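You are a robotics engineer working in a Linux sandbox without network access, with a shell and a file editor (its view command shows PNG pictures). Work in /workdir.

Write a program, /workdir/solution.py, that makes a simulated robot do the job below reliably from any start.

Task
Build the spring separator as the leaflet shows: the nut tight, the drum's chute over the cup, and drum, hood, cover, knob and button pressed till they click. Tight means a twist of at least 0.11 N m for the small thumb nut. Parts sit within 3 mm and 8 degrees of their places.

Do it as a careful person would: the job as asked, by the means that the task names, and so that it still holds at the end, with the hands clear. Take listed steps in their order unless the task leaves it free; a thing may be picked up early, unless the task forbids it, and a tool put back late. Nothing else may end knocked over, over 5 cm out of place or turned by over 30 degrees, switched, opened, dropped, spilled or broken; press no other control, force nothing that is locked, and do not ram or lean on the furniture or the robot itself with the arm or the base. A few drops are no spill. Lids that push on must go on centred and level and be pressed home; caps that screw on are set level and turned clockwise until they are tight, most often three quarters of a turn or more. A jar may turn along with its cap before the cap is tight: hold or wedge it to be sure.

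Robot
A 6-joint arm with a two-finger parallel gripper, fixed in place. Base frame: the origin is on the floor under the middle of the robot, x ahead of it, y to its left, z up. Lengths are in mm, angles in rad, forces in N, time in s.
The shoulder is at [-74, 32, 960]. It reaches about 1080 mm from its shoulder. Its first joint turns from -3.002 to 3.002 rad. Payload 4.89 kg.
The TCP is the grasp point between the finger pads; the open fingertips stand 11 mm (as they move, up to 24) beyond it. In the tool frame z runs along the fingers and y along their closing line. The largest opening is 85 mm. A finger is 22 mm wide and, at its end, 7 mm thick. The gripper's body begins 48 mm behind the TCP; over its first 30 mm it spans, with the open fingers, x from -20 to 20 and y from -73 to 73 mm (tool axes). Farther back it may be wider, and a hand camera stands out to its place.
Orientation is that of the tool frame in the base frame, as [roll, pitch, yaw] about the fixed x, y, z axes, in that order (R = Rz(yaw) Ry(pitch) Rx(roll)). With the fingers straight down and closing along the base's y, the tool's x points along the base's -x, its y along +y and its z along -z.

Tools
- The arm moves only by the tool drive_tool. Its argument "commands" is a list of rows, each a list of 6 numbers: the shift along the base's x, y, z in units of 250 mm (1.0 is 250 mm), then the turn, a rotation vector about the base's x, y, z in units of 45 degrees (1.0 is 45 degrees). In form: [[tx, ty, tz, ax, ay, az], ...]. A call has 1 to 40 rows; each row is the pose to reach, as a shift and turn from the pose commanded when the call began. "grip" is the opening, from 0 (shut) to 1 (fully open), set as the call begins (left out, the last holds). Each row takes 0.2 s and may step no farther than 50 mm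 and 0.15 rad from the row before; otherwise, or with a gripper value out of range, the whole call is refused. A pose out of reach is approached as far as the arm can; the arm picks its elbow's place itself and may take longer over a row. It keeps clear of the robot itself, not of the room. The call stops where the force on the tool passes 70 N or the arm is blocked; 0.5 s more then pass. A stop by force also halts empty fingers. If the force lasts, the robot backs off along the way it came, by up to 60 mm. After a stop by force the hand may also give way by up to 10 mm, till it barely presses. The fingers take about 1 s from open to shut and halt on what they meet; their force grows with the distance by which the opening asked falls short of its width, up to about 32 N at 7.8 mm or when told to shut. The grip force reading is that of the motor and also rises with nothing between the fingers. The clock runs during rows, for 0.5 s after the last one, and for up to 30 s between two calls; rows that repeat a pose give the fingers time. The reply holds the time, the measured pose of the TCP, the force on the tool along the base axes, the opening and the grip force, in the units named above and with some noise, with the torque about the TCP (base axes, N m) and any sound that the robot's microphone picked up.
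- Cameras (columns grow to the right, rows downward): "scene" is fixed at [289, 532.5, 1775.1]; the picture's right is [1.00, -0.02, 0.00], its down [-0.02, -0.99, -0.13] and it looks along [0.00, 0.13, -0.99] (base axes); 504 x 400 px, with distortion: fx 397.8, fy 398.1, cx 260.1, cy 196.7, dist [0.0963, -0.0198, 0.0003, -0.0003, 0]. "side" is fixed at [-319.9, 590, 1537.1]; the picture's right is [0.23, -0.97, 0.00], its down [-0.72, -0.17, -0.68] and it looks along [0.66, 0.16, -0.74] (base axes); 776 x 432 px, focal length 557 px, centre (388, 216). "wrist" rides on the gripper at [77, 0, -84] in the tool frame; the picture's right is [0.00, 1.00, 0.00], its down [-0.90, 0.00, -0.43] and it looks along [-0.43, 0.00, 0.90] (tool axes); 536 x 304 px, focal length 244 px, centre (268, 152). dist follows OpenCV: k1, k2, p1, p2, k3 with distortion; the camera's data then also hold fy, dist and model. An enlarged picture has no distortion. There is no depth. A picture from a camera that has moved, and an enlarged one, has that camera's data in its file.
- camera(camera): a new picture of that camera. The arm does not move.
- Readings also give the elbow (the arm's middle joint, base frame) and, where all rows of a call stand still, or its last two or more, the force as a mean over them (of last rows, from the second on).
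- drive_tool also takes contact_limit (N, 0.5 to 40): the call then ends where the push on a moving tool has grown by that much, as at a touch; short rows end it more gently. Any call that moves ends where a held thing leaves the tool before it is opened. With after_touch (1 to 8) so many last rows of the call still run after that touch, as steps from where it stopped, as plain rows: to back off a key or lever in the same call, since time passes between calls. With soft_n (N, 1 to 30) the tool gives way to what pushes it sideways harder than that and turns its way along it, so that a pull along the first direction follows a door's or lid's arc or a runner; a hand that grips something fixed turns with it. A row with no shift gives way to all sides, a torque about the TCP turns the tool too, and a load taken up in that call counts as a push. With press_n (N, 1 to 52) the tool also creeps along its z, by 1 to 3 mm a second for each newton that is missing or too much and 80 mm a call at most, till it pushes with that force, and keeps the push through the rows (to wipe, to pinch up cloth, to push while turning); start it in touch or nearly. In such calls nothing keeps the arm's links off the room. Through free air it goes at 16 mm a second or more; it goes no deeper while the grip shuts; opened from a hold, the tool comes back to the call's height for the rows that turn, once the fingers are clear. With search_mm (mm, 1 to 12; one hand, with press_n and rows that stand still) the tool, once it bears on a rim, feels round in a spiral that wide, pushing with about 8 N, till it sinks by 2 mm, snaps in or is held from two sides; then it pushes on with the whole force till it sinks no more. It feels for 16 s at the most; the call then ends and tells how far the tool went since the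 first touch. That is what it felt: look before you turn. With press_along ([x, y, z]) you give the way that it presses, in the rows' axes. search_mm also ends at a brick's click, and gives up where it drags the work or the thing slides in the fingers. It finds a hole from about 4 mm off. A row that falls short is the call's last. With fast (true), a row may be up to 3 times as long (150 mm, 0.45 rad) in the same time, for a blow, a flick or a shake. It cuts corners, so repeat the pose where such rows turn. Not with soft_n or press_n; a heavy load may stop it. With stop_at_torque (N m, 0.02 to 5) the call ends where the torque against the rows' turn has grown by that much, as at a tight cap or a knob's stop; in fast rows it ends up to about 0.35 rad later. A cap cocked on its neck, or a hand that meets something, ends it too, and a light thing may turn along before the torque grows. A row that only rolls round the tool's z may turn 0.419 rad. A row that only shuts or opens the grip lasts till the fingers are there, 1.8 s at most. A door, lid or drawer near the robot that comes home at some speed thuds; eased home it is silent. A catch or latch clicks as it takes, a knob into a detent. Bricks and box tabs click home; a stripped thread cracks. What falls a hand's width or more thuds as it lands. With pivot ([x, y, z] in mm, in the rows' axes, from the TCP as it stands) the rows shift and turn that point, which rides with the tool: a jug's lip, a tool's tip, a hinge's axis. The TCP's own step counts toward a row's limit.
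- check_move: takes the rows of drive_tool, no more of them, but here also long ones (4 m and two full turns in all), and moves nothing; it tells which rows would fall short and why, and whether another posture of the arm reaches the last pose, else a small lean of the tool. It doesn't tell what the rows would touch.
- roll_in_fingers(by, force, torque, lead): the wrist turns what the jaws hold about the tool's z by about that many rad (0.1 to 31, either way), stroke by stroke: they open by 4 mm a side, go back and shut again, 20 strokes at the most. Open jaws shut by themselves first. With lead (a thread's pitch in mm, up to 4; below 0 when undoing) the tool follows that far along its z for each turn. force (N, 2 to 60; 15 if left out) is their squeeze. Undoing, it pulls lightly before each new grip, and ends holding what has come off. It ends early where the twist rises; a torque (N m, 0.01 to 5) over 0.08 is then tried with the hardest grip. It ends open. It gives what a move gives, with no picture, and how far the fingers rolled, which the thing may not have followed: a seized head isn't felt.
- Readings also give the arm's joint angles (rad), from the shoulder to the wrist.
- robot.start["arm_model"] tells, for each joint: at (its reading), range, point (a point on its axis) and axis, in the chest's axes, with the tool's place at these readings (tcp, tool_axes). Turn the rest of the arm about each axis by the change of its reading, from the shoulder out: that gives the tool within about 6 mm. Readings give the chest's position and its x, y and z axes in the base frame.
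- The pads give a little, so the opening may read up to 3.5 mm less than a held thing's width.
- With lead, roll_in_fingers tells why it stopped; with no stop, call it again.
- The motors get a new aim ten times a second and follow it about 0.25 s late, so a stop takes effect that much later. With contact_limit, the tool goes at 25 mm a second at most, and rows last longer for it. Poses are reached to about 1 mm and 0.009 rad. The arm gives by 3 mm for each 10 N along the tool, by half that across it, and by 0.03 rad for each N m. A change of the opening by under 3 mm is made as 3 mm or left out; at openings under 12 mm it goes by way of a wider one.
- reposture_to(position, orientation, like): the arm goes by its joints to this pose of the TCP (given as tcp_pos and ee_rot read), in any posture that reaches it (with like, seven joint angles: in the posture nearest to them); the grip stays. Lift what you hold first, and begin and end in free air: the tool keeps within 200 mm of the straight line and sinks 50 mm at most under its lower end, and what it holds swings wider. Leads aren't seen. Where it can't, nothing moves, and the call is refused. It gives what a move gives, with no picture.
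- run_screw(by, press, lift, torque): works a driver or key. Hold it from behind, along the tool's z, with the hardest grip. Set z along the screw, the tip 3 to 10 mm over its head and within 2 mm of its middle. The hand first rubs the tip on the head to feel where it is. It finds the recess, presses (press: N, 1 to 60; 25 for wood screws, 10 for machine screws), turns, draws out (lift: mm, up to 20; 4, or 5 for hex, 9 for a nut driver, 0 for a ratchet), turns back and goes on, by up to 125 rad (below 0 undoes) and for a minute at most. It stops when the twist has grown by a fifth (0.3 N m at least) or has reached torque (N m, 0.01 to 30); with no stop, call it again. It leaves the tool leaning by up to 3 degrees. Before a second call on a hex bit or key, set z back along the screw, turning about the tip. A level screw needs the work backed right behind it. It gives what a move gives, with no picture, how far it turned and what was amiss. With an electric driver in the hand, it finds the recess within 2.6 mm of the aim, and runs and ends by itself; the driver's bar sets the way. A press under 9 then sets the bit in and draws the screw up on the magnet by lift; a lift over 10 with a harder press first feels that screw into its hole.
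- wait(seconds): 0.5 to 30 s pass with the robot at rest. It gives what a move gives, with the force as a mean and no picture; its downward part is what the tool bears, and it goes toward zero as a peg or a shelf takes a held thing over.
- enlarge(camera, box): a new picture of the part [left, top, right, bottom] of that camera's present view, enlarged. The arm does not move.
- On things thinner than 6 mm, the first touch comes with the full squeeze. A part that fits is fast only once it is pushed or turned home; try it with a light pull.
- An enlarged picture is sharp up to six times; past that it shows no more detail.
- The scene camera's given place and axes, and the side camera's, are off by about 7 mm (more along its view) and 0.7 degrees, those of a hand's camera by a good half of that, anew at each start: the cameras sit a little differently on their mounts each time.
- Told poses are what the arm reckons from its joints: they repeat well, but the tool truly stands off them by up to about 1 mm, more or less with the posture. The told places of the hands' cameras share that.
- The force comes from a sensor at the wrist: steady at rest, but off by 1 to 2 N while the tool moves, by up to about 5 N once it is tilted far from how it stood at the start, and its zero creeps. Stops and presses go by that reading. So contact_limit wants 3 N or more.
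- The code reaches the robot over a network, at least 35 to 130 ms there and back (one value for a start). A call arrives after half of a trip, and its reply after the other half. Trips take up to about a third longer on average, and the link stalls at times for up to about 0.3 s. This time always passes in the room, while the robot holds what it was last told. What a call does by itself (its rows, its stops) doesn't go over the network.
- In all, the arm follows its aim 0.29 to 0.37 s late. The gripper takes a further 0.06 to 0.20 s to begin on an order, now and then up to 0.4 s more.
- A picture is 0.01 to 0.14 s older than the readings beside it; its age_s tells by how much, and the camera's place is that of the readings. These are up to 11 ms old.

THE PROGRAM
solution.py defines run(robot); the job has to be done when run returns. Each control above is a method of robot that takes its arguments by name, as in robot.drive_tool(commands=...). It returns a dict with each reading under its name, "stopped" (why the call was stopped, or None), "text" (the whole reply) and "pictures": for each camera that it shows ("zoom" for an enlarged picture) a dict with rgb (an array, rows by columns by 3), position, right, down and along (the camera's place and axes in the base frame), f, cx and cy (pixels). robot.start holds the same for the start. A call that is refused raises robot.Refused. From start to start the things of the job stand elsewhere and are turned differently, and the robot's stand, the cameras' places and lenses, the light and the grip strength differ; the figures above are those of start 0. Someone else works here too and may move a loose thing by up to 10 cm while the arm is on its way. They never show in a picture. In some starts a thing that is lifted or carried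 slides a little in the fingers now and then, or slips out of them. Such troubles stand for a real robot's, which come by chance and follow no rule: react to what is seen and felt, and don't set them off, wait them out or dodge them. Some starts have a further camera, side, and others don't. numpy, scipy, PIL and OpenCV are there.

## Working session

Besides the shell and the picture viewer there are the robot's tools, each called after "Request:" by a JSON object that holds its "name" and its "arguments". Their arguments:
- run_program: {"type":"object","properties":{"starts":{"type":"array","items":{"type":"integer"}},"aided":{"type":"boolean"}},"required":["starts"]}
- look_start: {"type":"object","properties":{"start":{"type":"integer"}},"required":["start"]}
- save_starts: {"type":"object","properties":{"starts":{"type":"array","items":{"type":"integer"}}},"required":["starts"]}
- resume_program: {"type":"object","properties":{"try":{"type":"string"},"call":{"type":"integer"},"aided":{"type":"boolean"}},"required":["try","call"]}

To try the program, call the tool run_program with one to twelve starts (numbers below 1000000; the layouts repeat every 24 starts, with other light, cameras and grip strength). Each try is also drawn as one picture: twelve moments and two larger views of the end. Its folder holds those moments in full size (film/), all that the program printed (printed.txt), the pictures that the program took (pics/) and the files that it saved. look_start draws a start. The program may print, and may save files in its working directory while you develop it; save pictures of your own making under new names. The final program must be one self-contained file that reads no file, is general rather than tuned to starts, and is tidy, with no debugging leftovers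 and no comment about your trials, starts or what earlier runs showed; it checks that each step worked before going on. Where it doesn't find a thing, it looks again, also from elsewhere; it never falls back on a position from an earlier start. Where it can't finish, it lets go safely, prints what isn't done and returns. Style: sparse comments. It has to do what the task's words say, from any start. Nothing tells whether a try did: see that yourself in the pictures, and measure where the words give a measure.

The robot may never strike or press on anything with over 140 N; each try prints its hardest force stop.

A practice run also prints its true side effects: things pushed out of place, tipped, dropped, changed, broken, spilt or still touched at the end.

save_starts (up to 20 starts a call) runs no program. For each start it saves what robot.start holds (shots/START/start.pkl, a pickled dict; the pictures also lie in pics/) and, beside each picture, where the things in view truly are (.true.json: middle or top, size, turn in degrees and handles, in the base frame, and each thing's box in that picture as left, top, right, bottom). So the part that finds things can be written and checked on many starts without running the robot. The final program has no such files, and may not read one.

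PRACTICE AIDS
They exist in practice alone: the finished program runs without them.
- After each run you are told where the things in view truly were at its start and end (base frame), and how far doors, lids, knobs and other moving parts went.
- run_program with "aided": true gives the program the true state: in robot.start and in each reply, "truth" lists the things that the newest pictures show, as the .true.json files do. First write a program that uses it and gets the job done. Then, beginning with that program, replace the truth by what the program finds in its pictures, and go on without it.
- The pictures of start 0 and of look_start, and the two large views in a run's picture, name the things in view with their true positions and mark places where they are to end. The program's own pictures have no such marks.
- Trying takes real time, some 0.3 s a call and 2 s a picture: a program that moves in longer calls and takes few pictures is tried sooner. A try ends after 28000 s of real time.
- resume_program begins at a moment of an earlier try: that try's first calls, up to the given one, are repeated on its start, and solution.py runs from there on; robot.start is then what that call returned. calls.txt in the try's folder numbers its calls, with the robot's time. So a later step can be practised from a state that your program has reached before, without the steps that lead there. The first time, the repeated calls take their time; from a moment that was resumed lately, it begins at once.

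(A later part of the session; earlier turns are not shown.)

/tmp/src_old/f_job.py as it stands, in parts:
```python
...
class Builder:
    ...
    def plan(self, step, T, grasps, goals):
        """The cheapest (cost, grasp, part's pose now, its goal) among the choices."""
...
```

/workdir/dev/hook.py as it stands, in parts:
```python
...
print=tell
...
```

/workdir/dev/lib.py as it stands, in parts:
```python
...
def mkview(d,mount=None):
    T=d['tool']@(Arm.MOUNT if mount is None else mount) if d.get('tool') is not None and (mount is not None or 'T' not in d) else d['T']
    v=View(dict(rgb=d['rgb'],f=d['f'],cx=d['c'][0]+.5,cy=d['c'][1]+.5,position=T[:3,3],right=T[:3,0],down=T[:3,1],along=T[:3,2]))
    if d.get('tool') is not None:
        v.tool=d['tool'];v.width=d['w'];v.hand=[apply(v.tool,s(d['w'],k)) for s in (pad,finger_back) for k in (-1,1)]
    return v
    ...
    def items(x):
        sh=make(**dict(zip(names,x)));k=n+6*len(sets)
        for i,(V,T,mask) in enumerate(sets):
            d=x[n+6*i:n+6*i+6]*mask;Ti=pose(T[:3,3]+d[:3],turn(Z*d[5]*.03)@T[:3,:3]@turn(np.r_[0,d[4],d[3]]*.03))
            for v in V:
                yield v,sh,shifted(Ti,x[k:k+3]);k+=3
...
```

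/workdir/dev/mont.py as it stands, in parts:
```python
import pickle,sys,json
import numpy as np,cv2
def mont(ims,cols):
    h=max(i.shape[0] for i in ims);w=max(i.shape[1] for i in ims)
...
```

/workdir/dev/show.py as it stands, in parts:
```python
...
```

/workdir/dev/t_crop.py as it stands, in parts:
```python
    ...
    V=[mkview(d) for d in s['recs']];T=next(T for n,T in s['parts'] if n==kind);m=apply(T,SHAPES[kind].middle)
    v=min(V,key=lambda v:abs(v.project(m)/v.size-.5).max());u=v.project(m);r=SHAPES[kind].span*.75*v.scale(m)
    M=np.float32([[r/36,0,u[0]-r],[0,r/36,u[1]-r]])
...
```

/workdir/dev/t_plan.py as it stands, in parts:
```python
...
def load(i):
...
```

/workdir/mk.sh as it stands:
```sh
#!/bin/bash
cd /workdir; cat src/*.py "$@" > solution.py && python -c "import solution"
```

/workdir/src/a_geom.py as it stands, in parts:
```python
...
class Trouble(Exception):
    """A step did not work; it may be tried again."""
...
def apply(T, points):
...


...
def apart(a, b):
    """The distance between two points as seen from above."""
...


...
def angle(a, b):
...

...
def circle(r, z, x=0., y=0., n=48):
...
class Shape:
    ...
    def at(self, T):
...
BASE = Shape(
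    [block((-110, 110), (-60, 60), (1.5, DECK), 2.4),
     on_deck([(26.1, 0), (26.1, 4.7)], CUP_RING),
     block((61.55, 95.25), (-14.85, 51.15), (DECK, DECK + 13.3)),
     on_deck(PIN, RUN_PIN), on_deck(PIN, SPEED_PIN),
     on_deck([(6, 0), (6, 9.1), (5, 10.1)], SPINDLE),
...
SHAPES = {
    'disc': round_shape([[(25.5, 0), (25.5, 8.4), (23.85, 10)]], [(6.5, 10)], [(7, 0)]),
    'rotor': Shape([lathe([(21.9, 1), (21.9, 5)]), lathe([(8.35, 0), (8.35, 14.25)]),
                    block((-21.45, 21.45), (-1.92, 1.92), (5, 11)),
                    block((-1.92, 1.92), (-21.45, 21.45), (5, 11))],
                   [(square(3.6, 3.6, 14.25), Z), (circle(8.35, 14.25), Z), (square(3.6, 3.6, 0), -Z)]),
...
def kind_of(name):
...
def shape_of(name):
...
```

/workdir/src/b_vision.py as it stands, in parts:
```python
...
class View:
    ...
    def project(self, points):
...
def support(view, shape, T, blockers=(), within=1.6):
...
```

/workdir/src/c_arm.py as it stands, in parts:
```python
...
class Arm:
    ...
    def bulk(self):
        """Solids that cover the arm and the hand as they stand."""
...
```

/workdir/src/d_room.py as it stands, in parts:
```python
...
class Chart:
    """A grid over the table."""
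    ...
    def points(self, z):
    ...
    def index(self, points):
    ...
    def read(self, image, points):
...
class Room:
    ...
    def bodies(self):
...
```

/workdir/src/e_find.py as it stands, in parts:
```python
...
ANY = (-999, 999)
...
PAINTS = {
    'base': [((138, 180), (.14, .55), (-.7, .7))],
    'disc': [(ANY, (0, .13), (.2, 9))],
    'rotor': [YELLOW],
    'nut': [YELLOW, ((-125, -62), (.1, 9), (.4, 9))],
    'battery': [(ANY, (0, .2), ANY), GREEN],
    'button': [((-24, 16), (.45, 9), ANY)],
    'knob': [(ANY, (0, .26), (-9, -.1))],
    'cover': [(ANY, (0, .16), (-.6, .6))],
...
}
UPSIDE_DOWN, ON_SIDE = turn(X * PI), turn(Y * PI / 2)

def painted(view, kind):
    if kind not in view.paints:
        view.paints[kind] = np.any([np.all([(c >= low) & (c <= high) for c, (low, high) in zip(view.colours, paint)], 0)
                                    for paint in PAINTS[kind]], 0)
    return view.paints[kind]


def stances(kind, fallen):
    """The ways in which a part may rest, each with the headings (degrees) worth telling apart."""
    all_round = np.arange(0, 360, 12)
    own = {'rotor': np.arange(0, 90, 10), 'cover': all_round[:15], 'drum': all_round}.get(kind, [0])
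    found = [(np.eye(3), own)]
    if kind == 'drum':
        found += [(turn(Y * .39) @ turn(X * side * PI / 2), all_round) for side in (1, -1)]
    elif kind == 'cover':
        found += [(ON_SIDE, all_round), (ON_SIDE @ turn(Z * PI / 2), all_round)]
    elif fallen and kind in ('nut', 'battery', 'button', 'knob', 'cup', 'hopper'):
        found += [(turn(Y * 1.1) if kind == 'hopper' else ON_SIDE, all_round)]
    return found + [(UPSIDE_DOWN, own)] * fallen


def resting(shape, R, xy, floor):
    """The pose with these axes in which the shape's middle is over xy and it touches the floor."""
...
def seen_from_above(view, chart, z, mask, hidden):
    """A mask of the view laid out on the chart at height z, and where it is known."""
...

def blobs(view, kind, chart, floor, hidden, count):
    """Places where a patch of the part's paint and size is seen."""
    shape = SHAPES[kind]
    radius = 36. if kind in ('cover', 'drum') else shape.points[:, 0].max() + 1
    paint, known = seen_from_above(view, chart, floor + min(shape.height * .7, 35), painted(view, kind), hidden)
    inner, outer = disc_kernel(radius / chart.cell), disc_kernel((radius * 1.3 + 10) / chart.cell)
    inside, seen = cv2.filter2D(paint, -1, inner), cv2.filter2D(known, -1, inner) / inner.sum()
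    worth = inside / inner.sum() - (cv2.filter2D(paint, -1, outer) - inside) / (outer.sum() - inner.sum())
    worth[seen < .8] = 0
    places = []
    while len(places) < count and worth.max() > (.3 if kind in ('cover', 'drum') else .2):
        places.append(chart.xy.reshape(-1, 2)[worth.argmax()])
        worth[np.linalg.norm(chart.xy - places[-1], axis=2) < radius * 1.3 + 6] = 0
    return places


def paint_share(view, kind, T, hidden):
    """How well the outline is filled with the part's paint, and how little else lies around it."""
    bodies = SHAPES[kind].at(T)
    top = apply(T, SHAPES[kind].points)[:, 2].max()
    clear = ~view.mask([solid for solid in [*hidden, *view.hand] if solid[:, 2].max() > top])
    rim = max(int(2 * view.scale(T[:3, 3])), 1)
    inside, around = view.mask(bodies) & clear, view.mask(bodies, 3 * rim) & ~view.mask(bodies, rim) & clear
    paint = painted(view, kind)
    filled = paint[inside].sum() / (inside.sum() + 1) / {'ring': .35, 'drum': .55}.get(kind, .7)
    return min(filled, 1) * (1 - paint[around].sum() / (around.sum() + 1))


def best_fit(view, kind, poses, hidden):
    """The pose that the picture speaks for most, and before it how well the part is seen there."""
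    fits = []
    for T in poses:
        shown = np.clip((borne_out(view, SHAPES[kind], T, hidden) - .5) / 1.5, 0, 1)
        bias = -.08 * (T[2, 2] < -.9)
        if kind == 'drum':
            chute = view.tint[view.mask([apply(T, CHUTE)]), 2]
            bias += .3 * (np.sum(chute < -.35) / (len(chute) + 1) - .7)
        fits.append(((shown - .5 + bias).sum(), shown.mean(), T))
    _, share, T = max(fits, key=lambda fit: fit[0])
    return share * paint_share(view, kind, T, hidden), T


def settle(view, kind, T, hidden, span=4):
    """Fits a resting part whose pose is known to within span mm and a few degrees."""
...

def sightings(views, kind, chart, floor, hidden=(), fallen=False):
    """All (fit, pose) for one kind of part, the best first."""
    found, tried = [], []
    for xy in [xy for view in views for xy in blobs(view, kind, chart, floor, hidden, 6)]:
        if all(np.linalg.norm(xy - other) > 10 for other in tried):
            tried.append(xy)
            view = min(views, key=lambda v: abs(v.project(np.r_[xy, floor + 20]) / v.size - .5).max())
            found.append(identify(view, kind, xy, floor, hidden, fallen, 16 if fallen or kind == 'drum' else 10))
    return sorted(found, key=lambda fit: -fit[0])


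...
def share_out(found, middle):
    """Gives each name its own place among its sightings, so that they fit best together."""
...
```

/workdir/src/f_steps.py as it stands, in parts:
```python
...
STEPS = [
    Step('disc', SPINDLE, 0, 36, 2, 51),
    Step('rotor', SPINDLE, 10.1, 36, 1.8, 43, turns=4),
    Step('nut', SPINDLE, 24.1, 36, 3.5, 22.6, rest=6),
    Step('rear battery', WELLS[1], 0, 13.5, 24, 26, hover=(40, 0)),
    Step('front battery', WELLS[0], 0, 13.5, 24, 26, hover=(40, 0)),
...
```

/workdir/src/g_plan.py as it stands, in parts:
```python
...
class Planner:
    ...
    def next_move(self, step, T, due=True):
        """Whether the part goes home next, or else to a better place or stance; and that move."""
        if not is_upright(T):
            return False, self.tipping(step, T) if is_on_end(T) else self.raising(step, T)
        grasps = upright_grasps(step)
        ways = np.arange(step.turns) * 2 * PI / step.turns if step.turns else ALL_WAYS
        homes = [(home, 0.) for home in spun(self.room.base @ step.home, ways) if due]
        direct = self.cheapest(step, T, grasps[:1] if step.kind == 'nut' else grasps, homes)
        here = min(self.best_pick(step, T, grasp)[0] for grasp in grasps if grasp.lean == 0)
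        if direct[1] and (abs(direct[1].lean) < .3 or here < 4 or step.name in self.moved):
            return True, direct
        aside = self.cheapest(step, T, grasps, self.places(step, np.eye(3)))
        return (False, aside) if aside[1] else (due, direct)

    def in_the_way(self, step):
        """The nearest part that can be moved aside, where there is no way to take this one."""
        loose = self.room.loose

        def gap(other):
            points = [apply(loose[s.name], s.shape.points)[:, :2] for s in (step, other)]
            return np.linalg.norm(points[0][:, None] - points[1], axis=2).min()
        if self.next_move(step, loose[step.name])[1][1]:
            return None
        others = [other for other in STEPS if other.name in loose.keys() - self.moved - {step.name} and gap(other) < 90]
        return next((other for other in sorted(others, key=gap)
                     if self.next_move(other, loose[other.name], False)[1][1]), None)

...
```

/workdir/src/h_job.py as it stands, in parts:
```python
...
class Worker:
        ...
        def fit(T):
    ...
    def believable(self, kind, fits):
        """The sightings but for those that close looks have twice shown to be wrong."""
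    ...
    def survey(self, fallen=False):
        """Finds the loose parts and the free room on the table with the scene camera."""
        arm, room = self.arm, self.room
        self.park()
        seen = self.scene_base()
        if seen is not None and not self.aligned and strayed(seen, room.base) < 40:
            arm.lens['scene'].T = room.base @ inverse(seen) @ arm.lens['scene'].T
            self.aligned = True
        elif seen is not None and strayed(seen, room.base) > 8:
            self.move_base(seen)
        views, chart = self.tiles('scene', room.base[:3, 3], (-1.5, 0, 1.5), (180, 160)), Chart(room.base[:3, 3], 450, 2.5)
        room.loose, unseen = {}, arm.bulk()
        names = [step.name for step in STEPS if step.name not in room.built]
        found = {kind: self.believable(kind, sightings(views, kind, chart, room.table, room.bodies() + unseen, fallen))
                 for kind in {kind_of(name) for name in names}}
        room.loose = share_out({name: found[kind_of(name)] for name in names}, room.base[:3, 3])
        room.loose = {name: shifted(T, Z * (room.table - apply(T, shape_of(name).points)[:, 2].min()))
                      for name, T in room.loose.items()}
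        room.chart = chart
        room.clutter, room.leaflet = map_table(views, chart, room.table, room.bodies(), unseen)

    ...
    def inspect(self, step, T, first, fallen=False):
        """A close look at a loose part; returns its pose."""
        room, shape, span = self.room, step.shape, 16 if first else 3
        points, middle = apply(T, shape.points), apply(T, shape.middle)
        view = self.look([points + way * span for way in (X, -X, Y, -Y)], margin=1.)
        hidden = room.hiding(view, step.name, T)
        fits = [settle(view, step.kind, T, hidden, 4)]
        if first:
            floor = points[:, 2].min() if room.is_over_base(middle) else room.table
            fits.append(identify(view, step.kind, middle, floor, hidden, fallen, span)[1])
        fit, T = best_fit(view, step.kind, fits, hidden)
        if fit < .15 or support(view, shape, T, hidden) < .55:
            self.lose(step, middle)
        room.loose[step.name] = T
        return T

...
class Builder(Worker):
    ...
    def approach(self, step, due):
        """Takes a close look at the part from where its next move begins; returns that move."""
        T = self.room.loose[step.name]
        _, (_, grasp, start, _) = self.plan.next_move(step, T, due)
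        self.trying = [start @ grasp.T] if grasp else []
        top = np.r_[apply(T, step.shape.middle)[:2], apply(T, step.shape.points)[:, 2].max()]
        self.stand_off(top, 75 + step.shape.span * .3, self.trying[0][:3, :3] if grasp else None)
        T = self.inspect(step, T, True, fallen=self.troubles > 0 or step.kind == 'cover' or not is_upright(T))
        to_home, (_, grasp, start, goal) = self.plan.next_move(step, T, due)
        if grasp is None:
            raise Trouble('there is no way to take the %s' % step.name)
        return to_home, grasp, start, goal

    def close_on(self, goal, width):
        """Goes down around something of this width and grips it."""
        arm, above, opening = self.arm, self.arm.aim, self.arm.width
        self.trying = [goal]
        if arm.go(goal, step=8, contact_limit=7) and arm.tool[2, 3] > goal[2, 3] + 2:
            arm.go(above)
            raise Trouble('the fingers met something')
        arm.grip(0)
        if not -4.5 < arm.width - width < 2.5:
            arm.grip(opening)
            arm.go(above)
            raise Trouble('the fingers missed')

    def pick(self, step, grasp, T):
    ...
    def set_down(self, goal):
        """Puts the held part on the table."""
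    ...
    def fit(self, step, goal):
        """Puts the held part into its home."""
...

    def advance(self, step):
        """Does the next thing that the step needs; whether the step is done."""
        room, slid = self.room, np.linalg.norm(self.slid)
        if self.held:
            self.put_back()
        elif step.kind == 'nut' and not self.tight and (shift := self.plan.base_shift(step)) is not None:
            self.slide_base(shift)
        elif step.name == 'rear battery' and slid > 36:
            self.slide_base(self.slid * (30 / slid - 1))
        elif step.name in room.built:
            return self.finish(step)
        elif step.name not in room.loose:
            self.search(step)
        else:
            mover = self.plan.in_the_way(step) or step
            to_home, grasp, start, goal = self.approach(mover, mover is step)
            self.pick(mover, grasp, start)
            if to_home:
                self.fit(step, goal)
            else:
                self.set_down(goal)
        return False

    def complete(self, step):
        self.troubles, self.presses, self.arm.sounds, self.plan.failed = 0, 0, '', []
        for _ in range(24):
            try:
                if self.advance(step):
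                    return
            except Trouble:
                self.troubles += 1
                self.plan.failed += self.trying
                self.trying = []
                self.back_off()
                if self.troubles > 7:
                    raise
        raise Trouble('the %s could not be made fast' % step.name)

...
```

View /workdir/pics/v.png

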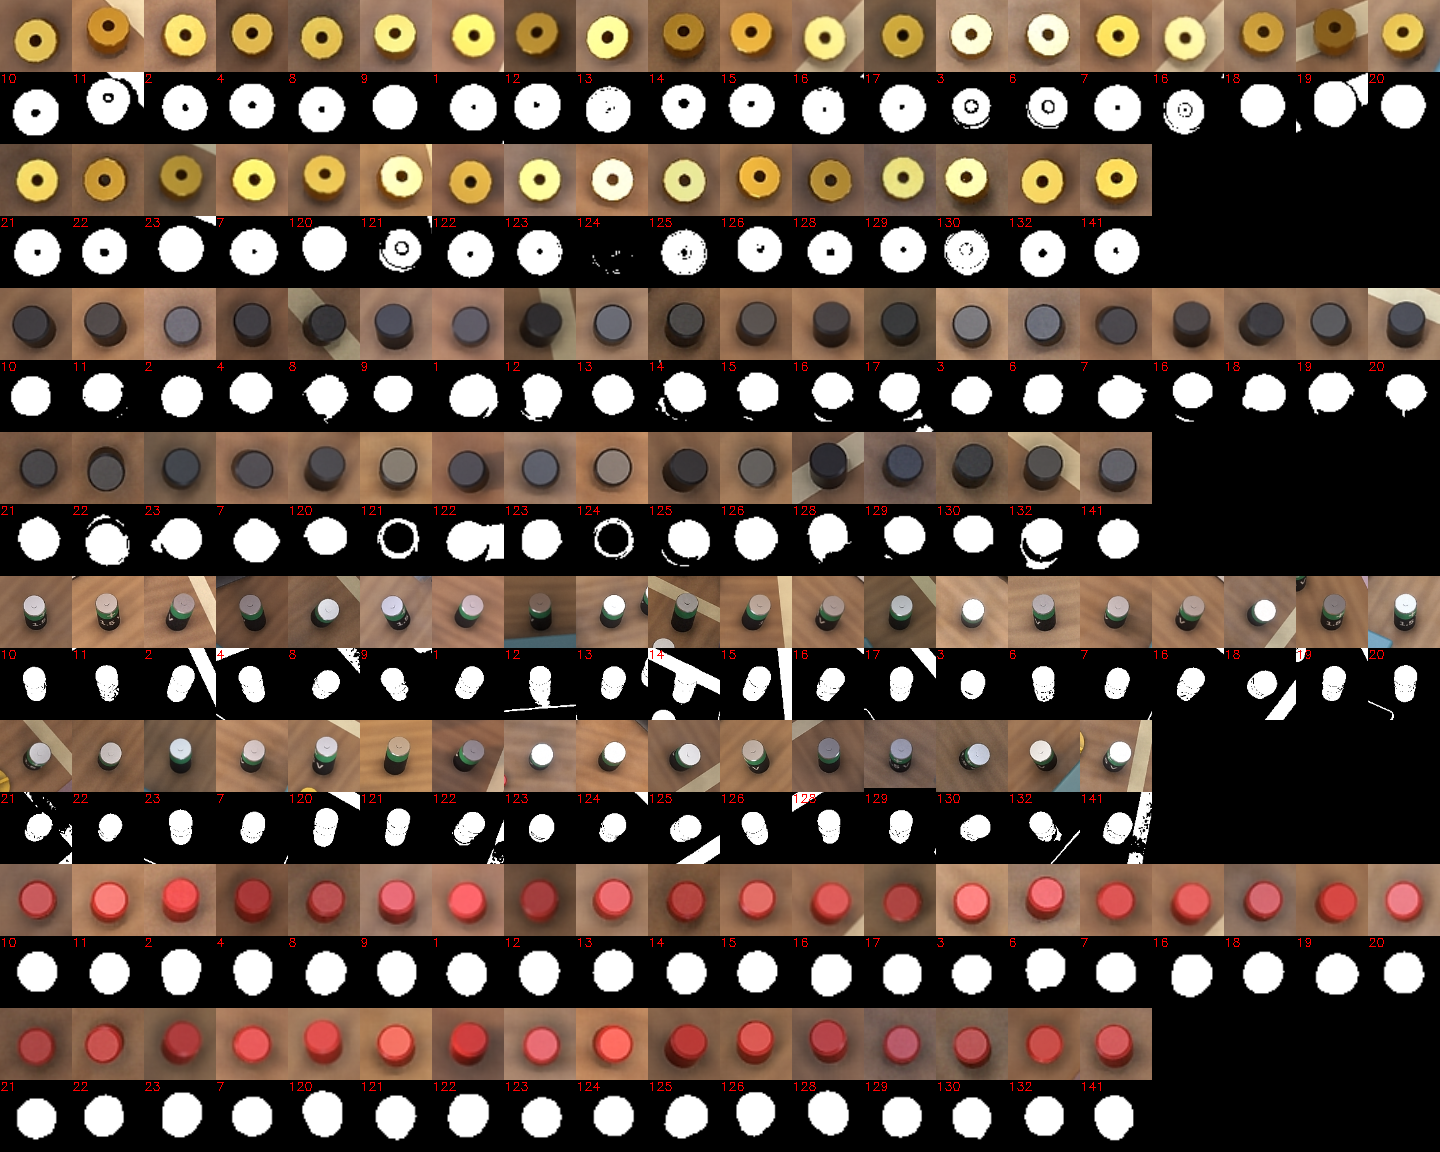

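```bash
cd /workdir && python - <<'EOF'
p='src/e_find.py';s=open(p).read()
s=s.replace("""    'knob': [(ANY, (0, .26), (-9, -.1))],""","""    'knob': [(ANY, (0, .26), (-9, -.1)), (ANY, (0, .15), (-9, .3))],""")
s=s.replace("""UPSIDE_DOWN, ON_SIDE""","""GLARING = ('disc', 'nut', 'battery', 'hopper')
UPSIDE_DOWN, ON_SIDE""",1)
s=s.replace("""                                    for paint in PAINTS[kind]], 0)
""","""                                    for paint in PAINTS[kind]], 0)
        if kind in GLARING:
            view.paints[kind] |= view.rgb[..., :2].min(-1) > 243
""")
s=s.replace('''def sightings(views''','''def best_view(views, point):
    return min(views, key=lambda view: abs(view.project(point) / view.size - .5).max())


def is_seen_at(views, kind, T):
    view = best_view(views, T[:3, 3])
    return best_fit(view, kind, [settle(view, kind, T, ())], ())[0] > .5


def sightings(views''')
s=s.replace("""            view = min(views, key=lambda v: abs(v.project(np.r_[xy, floor + 20]) / v.size - .5).max())
""","""            view = best_view(views, np.r_[xy, floor + 20])
""")
open(p,'w').write(s)
p='src/h_job.py';s=open(p).read()
old=s[s.index("        room.loose, unseen = {}, arm.bulk()"):s.index("        room.chart = chart")]
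new='''        room.loose = {name: T for name, T in room.loose.items() if is_seen_at(views, kind_of(name), T)}
        names, unseen = [step.name for step in STEPS if step.name not in {**room.built, **room.loose}], arm.bulk()
        found = {kind: self.believable(kind, sightings(views, kind, chart, room.table, room.bodies() + unseen, fallen))
                 for kind in {kind_of(name) for name in names}}
        for name, T in share_out({name: found[kind_of(name)] for name in names}, room.base[:3, 3]).items():
            room.loose[name] = resting(shape_of(name), T[:3, :3], apply(T, shape_of(name).middle), room.table)
'''
s=s.replace(old,new)
s=s.replace("""        if fit < .15 or support(view, shape, T, hidden) < .55:
""","""        if fit < .15 or support(view, shape, T, hidden) < max(.55, 1 - fit):
""")
s=s.replace("for _ in range(24):\n            try:","for _ in range(45):\n            try:").replace("if self.troubles > 7:","if self.troubles > 13:")
open(p,'w').write(s)
EOF
cat > dev/t_find.py <<'EOF'
exec(open('/workdir/dev/lib.py').read())
import time
from multiprocessing import Pool
S=pickle.load(open('/workdir/dev/surveys.pkl','rb'))
FALLEN='F' in sys.argv;KINDS=[a for a in sys.argv if a in PAINTS] or list(PAINTS)[1:]
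def one(k):
    cv2.setNumThreads(1)
    s=S[k];base,parts=s['base'],s['parts'];V=[mkview(d) for d in s['recs']]
    ch=Chart(base[:3,3],450,2.5);out={}
    for kind in KINDS:
        sh=SHAPES[kind];hid=BASE.at(base)+([b for n,T in parts if n!=kind for b in SHAPES[n].at(T)] if FALLEN else [])
        F=sightings(V,kind,ch,739.5,hid,FALLEN)
        F=[(f-max(apart(apply(T,sh.middle),base[:3,3])-250,0)/400,T) for f,T in F];F.sort(key=lambda f:-f[0])
        used=set();tr=[]
        for T in [T for n,T in parts if n==kind]:
            m=[(i,f) for i,f in enumerate(F) if apart(apply(f[1],sh.middle),apply(T,sh.middle))<20];used|={i for i,f in m}
            tr.append((m[0][1][0],np.degrees(angle(m[0][1][1][:3,2],T[:3,2]))) if m else (0,0))
        fa=[f for i,f in enumerate(F) if i not in used];w=(0,'')
        if fa:
            p=apply(fa[0][1],sh.middle);n,T=min(parts,key=lambda x:apart(apply(x[1],SHAPES[x[0]].middle),p))
            w=(fa[0][0],n[:3] if apart(apply(T,SHAPES[n].middle),p)<40 else '@%d'%apart(p,base[:3,3]))
        out[kind]=(min(tr)[0],max(t[1] for t in tr),*w)
    return out
if __name__=='__main__':
  keys=[k for k in S if k>=next((a for a in sys.argv if a[0]=='0'),'0')]
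  with Pool(2) as p: R=dict(zip(keys,p.map(one,keys)))
  for kind in KINDS:
    v=[(r[kind],k.split('start')[1]) for k,r in R.items()]
    print(kind,'low',' '.join('%.2f:%s'%(x[0],k) for x,k in sorted(v)[:4]),'| margin',' '.join('%.2f/%.2f%s:%s'%(x[0],x[2],x[3],k) for x,k in sorted(v,key=lambda a:a[0][0]-a[0][2])[:4]),'| stance',[(k,int(x[1])) for x,k in v if x[1]>12])
EOF
time OMP_NUM_THREADS=1 timeout 3000 python dev/t_find.py > /tmp/find1.txt; cat /tmp/find1.txt
```

```text
Still running in the background as job /tmp/bash_jobs.1000/f733ce37114d (pid 5192).
```

```bash
cat /tmp/find1.txt; cat /tmp/bash_jobs.1000/f733ce37114d/stderr
```

```text
disc low 0.77:9 0.77:123 0.78:21 0.78:16 | margin 0.78/0.85hop:21 0.77/0.79hop:9 0.91/0.90hop:128 0.80/0.80hop:18 | stance []
rotor low 0.86:125 0.97:121 0.98:21 0.98:12 | margin 0.86/0.10@284:125 0.99/0.20nut:20 1.00/0.17nut:23 1.00/0.16nut:122 | stance []
nut low 0.67:16 0.68:19 0.69:6 0.69:13 | margin 0.69/0.87bat:13 0.67/0.80bat:16 0.70/0.77bat:126 0.72/0.78bat:7 | stance []
battery low 0.73:14 0.80:141 0.81:122 0.83:130 | margin 0.83/0.46@306:130 0.86/0.48kno:21 0.92/0.53@281:22 0.73/0.33@296:14 | stance []
button low 0.55:132 0.66:10 0.67:21 0.68:124 | margin 0.55/0.25@410:132 0.66/0.27@423:10 0.69/0.29@361:14 0.72/0.24@425:4 | stance []
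knob low 0.61:7 0.67:8 0.67:128 0.68:7 | margin 0.67/0.60hoo:128 0.67/0.60hoo:8 0.69/0.61hoo:18 0.61/0.46@264:7 | stance []
cover low 0.67:13 0.70:129 0.71:125 0.73:9 | margin 0.96/0.92dru:19 0.70/0.64dru:129 0.67/0.47dru:13 0.73/0.52dru:9 | stance []
cup low 0.85:129 0.88:20 0.89:7 0.89:7 | margin 0.85/0.10@278:129 0.89/0.10@172:7 0.89/0.09@171:7 0.88/0.08@240:20 | stance []
drum low 0.00:128 0.38:14 0.57:19 0.61:22 | margin 0.00/0.54cov:128 0.61/0.64cov:22 0.38/0.36cov:14 0.67/0.63cov:21 | stance []
ring low 0.92:122 0.95:6 0.96:1 0.96:121 | margin 1.00/0.20rin:16 1.00/0.20rin:15 0.99/0.18@270:7 0.99/0.16@270:7 | stance []
hood low 0.63:7 0.65:7 0.76:22 0.77:17 | margin 0.63/-0.01@321:7 0.65/-0.01@320:7 0.77/0.07@273:17 0.84/0.09hoo:15 | stance []
hopper low 0.77:11 0.93:16 0.93:16 0.93:8 | margin 0.77/0.69dis:11 0.99/0.79dis:141 1.00/0.78dis:132 0.94/0.71dis:22 | stance []

real	10m59.779s
user	19m47.178s
sys	0m18.425s
```

```bash
cd /workdir && grep -A14 "^survey" runs/017_start128/log.txt | grep drum; grep "drum" runs/017_start128/log.txt | cut -c1-130 | head -8; sed -i 's/SHAPES\[kind\].span\*.75/SHAPES[kind].span*.6/' dev/t_crop.py; python dev/t_crop.py drum cover hopper disc
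```

```text
  @306 check_base drum fit 0.05 [136.54 696.85 792.33] yaw -12.8 tilt 0.0
  @308 look_around drum fit 0.16 [340.24 487.39 768.96] yaw -174.4 tilt 90.0
  @311 look_around drum fit 0.06 [197.27 636.67 768.98] yaw 126.1 tilt 90.0
  @311 look_around drum fit 0.06 [152.21 596.98 768.95] yaw 114.3 tilt 90.0
  @308 look_around drum fit 0.14 [315.62 467.87 781.03] yaw -66.0 tilt 0.0
  @311 look_around drum fit 0.07 [173.58 615.56 781.41] yaw 66.4 tilt 0.0
  @306 check_base drum fit 0.05 [136.54 696.85 792.33] yaw -12.8 tilt 0.0
  @308 look_around drum fit 0.16 [340.24 487.39 768.96] yaw -174.4 tilt 90.0
  @311 look_around drum fit 0.06 [197.27 636.67 768.98] yaw 126.1 tilt 90.0
  @311 look_around drum fit 0.06 [152.21 596.98 768.95] yaw 114.3 tilt 90.0
  @308 look_around drum fit 0.14 [315.62 467.87 781.03] yaw -66.0 tilt 0.0
  @311 look_around drum fit 0.07 [173.58 615.56 781.41] yaw 66.4 tilt 0.0
  @316 look_around drum fit 0.17 [-244.31  587.66  768.91] yaw -0.2 tilt 90.0
  @315 look_around drum fit 0.31 [-244.02  639.79  768.85] yaw -0.2 tilt 90.0
```

View /workdir/pics/v.png

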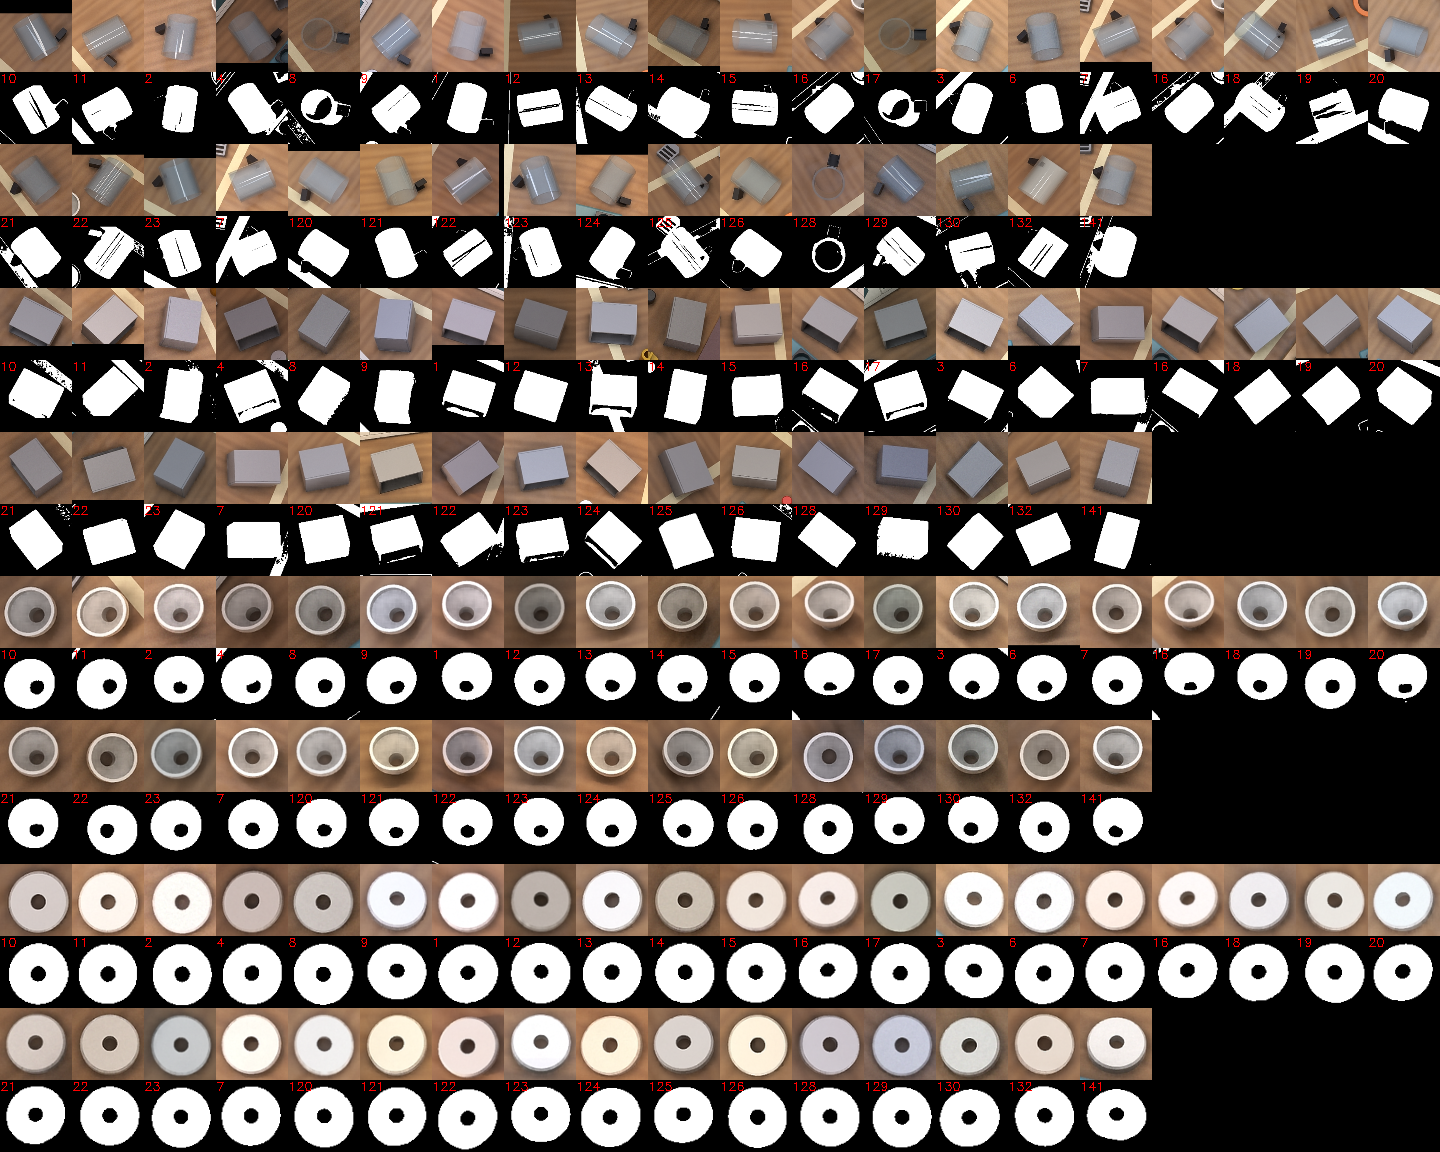

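```bash
cd /workdir && python - <<'EOF'
p='src/e_find.py';s=open(p).read()
old=s[s.index("def blobs("):s.index("    places = []\n    while len(places) < count")]
new='''def stands_out(paint, known, cell, hole, radius):
    """For each cell, how much more paint a ring about it holds than the band around that ring."""
    n = int((radius * 1.3 + 10) / cell)
    far = np.hypot(*np.mgrid[-n:n + 1, -n:n + 1]) * cell
    ring, band = [np.float32(mask / mask.sum())
                  for mask in ((far >= hole) & (far <= radius), (far > radius) & (far <= radius * 1.3 + 10))]
    return cv2.filter2D(paint, -1, ring - band) * (cv2.filter2D(known, -1, ring) > .8)


def blobs(view, kind, chart, floor, hidden, count):
    """Places where a patch of the part's paint and size is seen."""
    shape = SHAPES[kind]
    radius = 36. if kind in ('cover', 'drum') else shape.points[:, 0].max() + 1
    paint, known = seen_from_above(view, chart, floor + min(shape.height * .7, 35), painted(view, kind), hidden)
    worth = stands_out(paint, known, chart.cell, 0, radius)
    if kind == 'drum':
        worth = np.maximum(worth, .7 * stands_out(paint, known, chart.cell, 25, 31))
'''
s=s.replace(old,new)
s=s.replace("""    paint = painted(view, kind)
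    filled""","""    if kind == 'drum':
        inside &= ~np.all([view.mask([apply(T, circle(26, z))]) for z in (0, 72)], 0)
    paint = painted(view, kind)
    filled""")
open(p,'w').write(s)
EOF
time OMP_NUM_THREADS=1 timeout 560 python dev/t_find.py drum
```

```text
drum low 0.38:14 0.57:19 0.61:22 0.62:141 | margin 0.61/0.64cov:22 0.38/0.36cov:14 0.67/0.63cov:21 0.85/0.78cov:1 | stance []
real	4m55.163s
user	9m11.408s
sys	0m1.294s
```

```bash
cd /workdir && time OMP_NUM_THREADS=1 timeout 570 python dev/t_find.py F 016 nut knob button
```

```text
nut low 0.62:129 0.63:16 0.68:19 0.72:128 | margin 0.63/0.69@313:16 0.76/0.65@301:22 0.62/0.49@351:129 0.84/0.64@320:18 | stance [('129', 89)]
knob low 0.68:7 0.69:18 0.71:122 0.76:125 | margin 0.68/0.72@264:7 0.71/0.59@298:122 0.84/0.72@276:132 0.69/0.51@298:18 | stance [('18', 89), ('20', 89), ('120', 89), ('128', 89)]
button low 0.68:124 0.70:21 0.71:123 0.71:7 | margin 0.71/0.35@411:7 0.74/0.34@495:121 0.76/0.33@375:19 0.68/0.22@450:124 | stance [('16', 89), ('125', 89), ('130', 89), ('132', 89)]
real	2m21.732s
user	4m16.376s
sys	0m1.883s
```

```bash
cd /workdir && python - <<'EOF'
p='src/e_find.py';s=open(p).read()
s=s.replace("        bias = -.08 * (T[2, 2] < -.9)\n","        bias = -.08 * (T[2, 2] < (-.9 if kind in ('cover', 'drum') else .9))\n")
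open(p,'w').write(s)
p='src/g_plan.py';s=open(p).read()
s=s.replace('''        """The nearest part that can be moved aside, where there is no way to take this one."""''','''        """The nearest neighbour of the part that can be moved aside, or None."""''')
s=s.replace('''        if self.next_move(step, loose[step.name])[1][1]:
            return None
''','')
open(p,'w').write(s)
p='src/h_job.py';s=open(p).read()
old=s[s.index("        to_home, (_, grasp, start, goal) = self.plan.next_move(step, T, due)"):s.index("    def close_on")]
s=s.replace(old,'''        return self.plan.next_move(step, T, due)

''')
old=s[s.index("        else:\n            mover = self.plan.in_the_way"):s.index("        return False\n\n    def complete")]
s=s.replace(old,'''        else:
            self.carry(step)
''')
s=s.replace('''    def advance(self, step):''','''    def carry(self, step, due=True):
        """Takes the part home or to a better place, or else moves a neighbour out of its way."""
        to_home, (_, grasp, start, goal) = self.approach(step, due)
        if grasp:
            self.pick(step, grasp, start)
            if to_home:
                self.fit(step, goal)
            else:
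                self.set_down(goal)
        elif due and (neighbour := self.plan.in_the_way(step)):
            self.carry(neighbour, due=False)
        else:
            raise Trouble('there is no way to take the %s' % step.name)

    def advance(self, step):''')
open(p,'w').write(s)
EOF
./mk.sh dev/hook.py; sed -n '/finish (.cup/,/finish (.drum/p' runs/017_start120/log.txt | grep -v "look_around .* fit" | cut -c1-175 | sed -n 1,75p
```

```text
finish ('cup', True, array([-0.84,  0.31,  0.31]), '') cpu 0.1
next_move ('drum', False, 1.6, 59.2, 'lean', 0, 0, 'q6', array([-0.2 ,  1.33]), array([473.12, 662.91])) cpu 0.7
next_move ('drum', False, 1.6, 59.2, 'lean', 0, 0, 'q6', array([-0.2 ,  1.33]), array([473.12, 662.91])) cpu 0.7
  #296 drive t=562 13 {'grip': 1.0} [83.1, 838.1, 906.9] F [-0.5, 0.8, -0.1] M [-0.12, -0.06, 0.01] w 85.3 0.2
  @297 inspect drum fit 0.74 [ 84.74 787.1  768.82] yaw -179.4 tilt 90.0
  @297 inspect drum fit 0.74 [ 84.74 787.1  768.82] yaw -179.4 tilt 90.0
  @297 inspect drum support 0.88 [ 84.74 787.1  768.82] yaw -179.4 tilt 90.0
next_move ('drum', False, 1.6, 59.2, 'lean', 0, 0, 'q6', array([-0.21,  1.32]), array([473.07, 662.81])) cpu 0.7
  #298 drive t=565 3 {'grip': 0.87} [84.9, 812.1, 847.6] F [-0.2, 1.0, 0.7] M [-0.15, -0.04, 0.0] w 74.3 0.1
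  #299 drive t=566 3 {} [84.9, 812.2, 833.1] F [-0.3, 0.7, 0.4] M [-0.11, -0.06, 0.01] w 74.3 0.3
  @300 inspect drum fit 0.61 [ 84.85 786.38 769.64] yaw -179.5 tilt 90.0
  @300 inspect drum support 0.73 [ 84.85 786.38 769.64] yaw -179.5 tilt 90.0
  #301 drive t=569 8 {'contact_limit': 7} [85.1, 811.6, 780.3] F [-0.7, 1.1, 0.2] M [-0.16, -0.08, 0.01] w 74.3 0.1
  #302 drive t=571 1 {'grip': 0.0} [85.1, 811.6, 780.6] F [-0.7, 1.3, -0.1] M [-0.18, -0.1, 0.02] w 59.6 30.3
  #303 drive t=572 1 {} [84.8, 811.2, 799.6] F [-0.4, 0.4, -0.9] M [-0.09, -0.08, -0.02] w 59.6 30.0
  #304 drive t=574 24 {} [183.5, 796.2, 920.2] F [-0.5, 1.0, -0.2] M [-0.16, -0.09, -0.01] w 3.2 1.2 heard: thud stopped in row 7: the held thing left the tool; the commanded 
  #305 wait t=576 0 {'seconds': 1} [183.5, 796.3, 920.3] F [-0.6, 1.1, -0.3] M [-0.18, -0.1, -0.01] w 0.0 24.7
TROUBLE 305 drum the drum slipped in the fingers
  #306 drive t=577 3 {} [183.3, 795.9, 980.2] F [-0.5, 0.8, -0.1] M [-0.15, -0.08, -0.03] w 0.0 25.2
  #307 drive t=579 4 {'grip': 1.0} [174.5, 788.9, 969.2] F [-0.5, 0.9, 0.0] M [-0.14, -0.08, -0.01] w 85.3 0.0
look_around True cpu 5.6
next_move ('drum', False, 3.7, np.float64(72.0), 'lean', 0, 0, 'q6', array([ 1.13, -0.41]), array([470.84, 658.09])) cpu 1.3
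next_move ('drum', False, 3.7, np.float64(72.0), 'lean', 0, 0, 'q6', array([ 1.13, -0.41]), array([470.84, 658.09])) cpu 1.3
  #312 drive t=590 11 {'grip': 1.0} [168.1, 802.6, 906.0] F [-0.8, 0.2, 0.1] M [-0.04, -0.12, -0.01] w 85.3 0.1
  @313 inspect drum fit 0.72 [148.13 835.72 768.87] yaw 8.9 tilt 90.0
  @313 inspect drum fit 0.72 [148.13 835.72 768.87] yaw 8.9 tilt 90.0
  @313 inspect drum support 0.76 [148.13 835.72 768.87] yaw 8.9 tilt 90.0
next_move ('drum', False, 3.6, np.float64(72.0), 'lean', 0, 0, 'q6', array([ 1.13, -0.41]), array([470.85, 658.11])) cpu 1.3
  #314 drive t=594 3 {'grip': 1.0} [153.7, 799.9, 844.0] F [-0.4, 1.2, -0.1] M [-0.17, -0.06, 0.0] w 85.3 0.1
  #315 drive t=595 3 {} [153.8, 800.1, 828.8] F [-0.5, 1.2, 0.5] M [-0.18, -0.08, 0.02] w 85.3 0.1
  @316 inspect drum fit 0.65 [148.16 835.61 768.87] yaw 8.9 tilt 90.0
  @316 inspect drum support 0.69 [148.16 835.61 768.87] yaw 8.9 tilt 90.0
  #317 drive t=598 5 {'contact_limit': 7} [153.8, 800.0, 800.3] F [-0.3, 0.8, 0.1] M [-0.11, -0.05, 0.02] w 85.3 0.0
  #318 drive t=599 1 {'grip': 0.0} [153.7, 800.0, 800.5] F [-0.5, 1.4, 0.4] M [-0.22, -0.09, 0.01] w 72.0 30.6
  #319 drive t=600 1 {} [153.9, 800.2, 820.3] F [-0.5, 1.2, -0.8] M [-0.18, -0.07, -0.02] w 72.0 30.7
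  #320 drive t=605 17 {} [504.8, 645.0, 835.7] F [-0.3, 1.2, -0.6] M [-0.19, -0.04, 0.0] w 72.0 31.2
  @321 check_hold drum support 0.38 [471.39 658.37 804.21] yaw 68.9 tilt 90.1
  @321 check_hold drum support 0.75 [471.25 657.16 797.21] yaw 69.3 tilt 90.0
  @321 check_hold drum support 0.74 [471.21 657.12 797.25] yaw 69.3 tilt 90.0
  @321 check_hold drum support 0.73 [471.27 657.2  797.23] yaw 69.2 tilt 89.9
  @321 check_hold drum support 0.72 [471.23 657.18 797.22] yaw 69.3 tilt 90.0
  @321 check_hold drum support 0.72 [471.26 657.16 797.24] yaw 69.2 tilt 89.9
  @321 check_hold drum support 0.69 [471.26 657.2  797.24] yaw 69.3 tilt 90.0
  @321 check_hold drum support 0.70 [471.26 657.17 797.25] yaw 69.2 tilt 89.9
hold drum True shift [ 0.39 -0.28  6.99] turn [ 0.11  1.22 -0.47]
  #322 drive t=606 2 {} [503.6, 644.4, 813.3] F [-0.1, 1.5, -0.1] M [-0.22, -0.03, 0.01] w 72.0 30.8
  #323 drive t=608 7 {'contact_limit': 3.5} [503.8, 644.6, 808.2] F [-0.2, 1.3, 0.4] M [-0.15, -0.06, -0.01] w 72.0 31.4 stopped in row 5: the force on the tool changed by as 
  #324 drive t=609 1 {'grip': 1.0} [503.8, 644.6, 808.2] F [-0.1, 1.3, 0.3] M [-0.19, -0.02, -0.02] w 85.3 0.1
  #325 drive t=610 2 {} [503.6, 644.4, 834.7] F [-0.5, 1.2, -0.3] M [-0.18, -0.08, -0.02] w 85.3 0.0
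next_move ('drum', False, 1.5, 59.2, 'lean', 45, 45, 'q6', array([0.81, 0.57]), array([504.43, 645.13])) cpu 0.4
next_move ('drum', False, 1.5, 59.2, 'lean', 45, 45, 'q6', array([0.81, 0.57]), array([504.43, 645.13])) cpu 0.4
  #326 drive t=614 15 {'grip': 1.0} [586.2, 613.8, 864.5] F [1.0, 1.9, -0.4] M [-0.2, 0.13, 0.19] w 85.3 0.0
  @327 inspect drum fit 0.11 [528.06 671.02 769.03] yaw 159.0 tilt 90.0
  @327 inspect drum fit 0.11 [528.06 671.02 769.03] yaw 159.0 tilt 90.0
TROUBLE 327 drum the drum is not where it should be
  #328 drive t=617 4 {} [582.3, 608.6, 934.2] F [1.2, 1.7, -0.5] M [-0.19, 0.18, 0.19] w 85.3 0.2
  #329 drive t=620 13 {'grip': 1.0} [512.4, 657.6, 969.3] F [0.1, 1.4, 0.4] M [-0.21, 0.0, -0.01] w 85.3 0.1
look_around True cpu 14.9
next_move ('drum', False, 1.9, 59.2, 'lean', 45, 45, 'q6', array([-1.88,  0.57]), array([504.43, 645.13])) cpu 0.5
next_move ('drum', False, 1.9, 59.2, 'lean', 45, 45, 'q6', array([-1.88,  0.57]), array([504.43, 645.13])) cpu 0.5
  #334 drive t=641 17 {'grip': 1.0} [408.0, 635.0, 865.2] F [-1.8, 1.1, 0.2] M [-0.09, -0.17, -0.04] w 85.3 0.0
  @335 inspect drum fit 0.71 [524.68 592.12 769.48] yaw -110.5 tilt 90.0
  @335 inspect drum fit 0.71 [524.68 592.13 769.48] yaw -110.5 tilt 90.0
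  @335 inspect drum support 0.84 [524.68 592.13 769.48] yaw -110.5 tilt 90.0
next_move ('drum', False, 1.9, 59.2, 'lean', 45, 45, 'q6', array([-1.88,  0.57]), array([504.43, 645.13])) cpu 0.6
  #336 drive t=644 3 {'grip': 0.87} [447.3, 621.3, 842.3] F [-2.3, 1.0, -0.3] M [-0.12, -0.26, -0.02] w 74.3 0.1
  #337 drive t=645 3 {} [447.2, 621.7, 828.0] F [-1.9, 1.2, 0.1] M [-0.11, -0.18, -0.03] w 74.3 0.0
  @338 inspect drum fit 0.73 [524.71 591.98 769.74] yaw -110.4 tilt 90.0
  @338 inspect drum support 0.82 [524.71 591.98 769.74] yaw -110.4 tilt 90.0
  #339 drive t=649 10 {'contact_limit': 7} [493.8, 603.0, 777.8] F [-1.7, 1.1, 0.0] M [-0.14, -0.18, -0.05] w 74.3 0.0
  #340 drive t=651 1 {'grip': 0.0} [494.2, 603.6, 777.3] F [-2.1, 1.3, -0.4] M [-0.17, -0.24, -0.06] w 59.6 29.7
  #341 drive t=652 1 {} [494.7, 603.4, 797.5] F [-1.5, 1.2, -1.1] M [-0.16, -0.23, -0.07] w 59.6 30.6
  #342 drive t=657 21 {} [497.6, 639.8, 819.9] F [-2.2, 0.6, -2.2] M [-0.05, -0.38, -0.11] w 59.6 30.5
  #343 drive t=659 5 {} [497.0, 645.3, 814.7] F [-1.1, 5.4, 12.7] M [-0.01, -0.4, -0.13] w 59.2 29.1
  @344 check_hold drum support 0.33 [504.92 647.37 781.76] yaw 80.2 tilt 0.7
```

```bash
cd /workdir && sed -n '/finish (.cup/,/finish (.drum/p' runs/017_start120/log.txt | grep -v "look_around .* fit" | cut -c1-175 | sed -n 76,100p; python dev/show.py 017_start120 313 316 321 327 335 338 344 349 352
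```

```text
  @344 check_hold drum support 0.43 [507.9  648.32 771.44] yaw 80.0 tilt 1.6
  @344 check_hold drum support 0.46 [509.24 648.59 783.08] yaw 80.0 tilt 7.4
  @344 check_hold drum support 0.38 [507.1  648.08 777.57] yaw 80.1 tilt 5.6
  @344 check_hold drum support 0.52 [510.54 648.48 784.97] yaw 80.9 tilt 12.9
  @344 check_hold drum support 0.41 [506.36 647.96 776.23] yaw 80.2 tilt 8.9
  @344 check_hold drum support 0.58 [510.89 648.35 787.98] yaw 82.0 tilt 20.7
  @344 check_hold drum support 0.39 [500.87 647.86 773.84] yaw 79.8 tilt 17.8
hold drum True shift [-8.76 -0.39 -0.02] turn [ -0.11 -20.18  -0.89]
  #345 drive t=660 4 {} [501.3, 645.0, 783.9] F [-2.6, 0.3, 28.9] M [-0.07, -0.52, -0.05] w 58.4 28.0
  #346 drive t=662 12 {'contact_limit': 3.5} [501.8, 644.1, 780.8] F [-1.4, 1.1, -1.0] M [-0.15, -0.21, -0.09] w 58.4 27.7 stopped in row 3: the force on the tool changed by a
  #347 drive t=663 1 {'grip': 0.87} [501.3, 642.8, 781.9] F [-1.2, 0.7, -0.7] M [-0.06, -0.19, -0.07] w 74.8 0.0
  #348 drive t=664 5 {} [465.7, 635.6, 861.8] F [-1.2, 0.5, -0.4] M [-0.06, -0.16, -0.08] w 74.8 0.0
next_move ('drum', True, 0.5, 59.2, 'lean', 0, 0, 'q6', array([-1.1 ,  0.65]), array([242.41, 749.92])) cpu 0.1
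next_move ('drum', True, 0.5, 59.2, 'lean', 0, 0, 'q6', array([-1.1 ,  0.65]), array([242.41, 749.92])) cpu 0.1
  #349 drive t=668 15 {'grip': 1.0} [500.2, 659.5, 919.7] F [-0.1, 0.8, 0.5] M [-0.12, 0.0, -0.02] w 85.3 0.0
  @350 inspect drum fit 0.86 [507.74 644.13 739.39] yaw 68.3 tilt 0.0
  @350 inspect drum fit 0.86 [507.74 644.13 739.39] yaw 68.3 tilt 0.0
  @350 inspect drum support 0.94 [507.74 644.13 739.39] yaw 68.3 tilt 0.0
next_move ('drum', True, 0.5, 59.2, 'lean', 0, 0, 'q6', array([-0.9 ,  0.65]), array([242.41, 749.92])) cpu 0.1
  #351 drive t=671 3 {'grip': 0.87} [507.7, 643.9, 860.7] F [-0.3, 1.0, 0.3] M [-0.16, -0.01, 0.0] w 74.3 0.0
  #352 drive t=672 3 {} [507.5, 643.9, 846.3] F [-0.6, 0.7, 0.2] M [-0.11, -0.09, 0.01] w 74.3 0.0
  @353 inspect drum fit 0.90 [507.84 643.88 739.66] yaw 68.2 tilt 0.0
  @353 inspect drum support 0.94 [507.84 643.88 739.66] yaw 68.2 tilt 0.0
  #354 drive t=675 6 {'contact_limit': 7} [507.4, 644.2, 806.5] F [-0.4, 1.0, 0.7] M [-0.14, -0.07, 0.0] w 74.3 0.2
  #355 drive t=677 1 {'grip': 0.0} [507.4, 644.3, 806.8] F [-0.7, 0.8, 0.3] M [-0.15, -0.13, 0.01] w 59.2 30.6Traceback (most recent call last):
  File "/workdir/dev/show.py", line 17, in <module>
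    show(items,3 if s==1 else 2,s,'p' in a)
    ~~~~^^^^^^^^^^^^^^^^^^^^^^^^^^^^^^^^^^^
  File "/workdir/dev/show.py", line 8, in show
    d=load(run)[n];v=mkview(d)
      ~~~~~~~~~^^^
KeyError: 349
```

```bash
cd /workdir && python dev/show.py 017_start120 313 316 321 327 335 338 344 350 353
```

```text
(no output)
```

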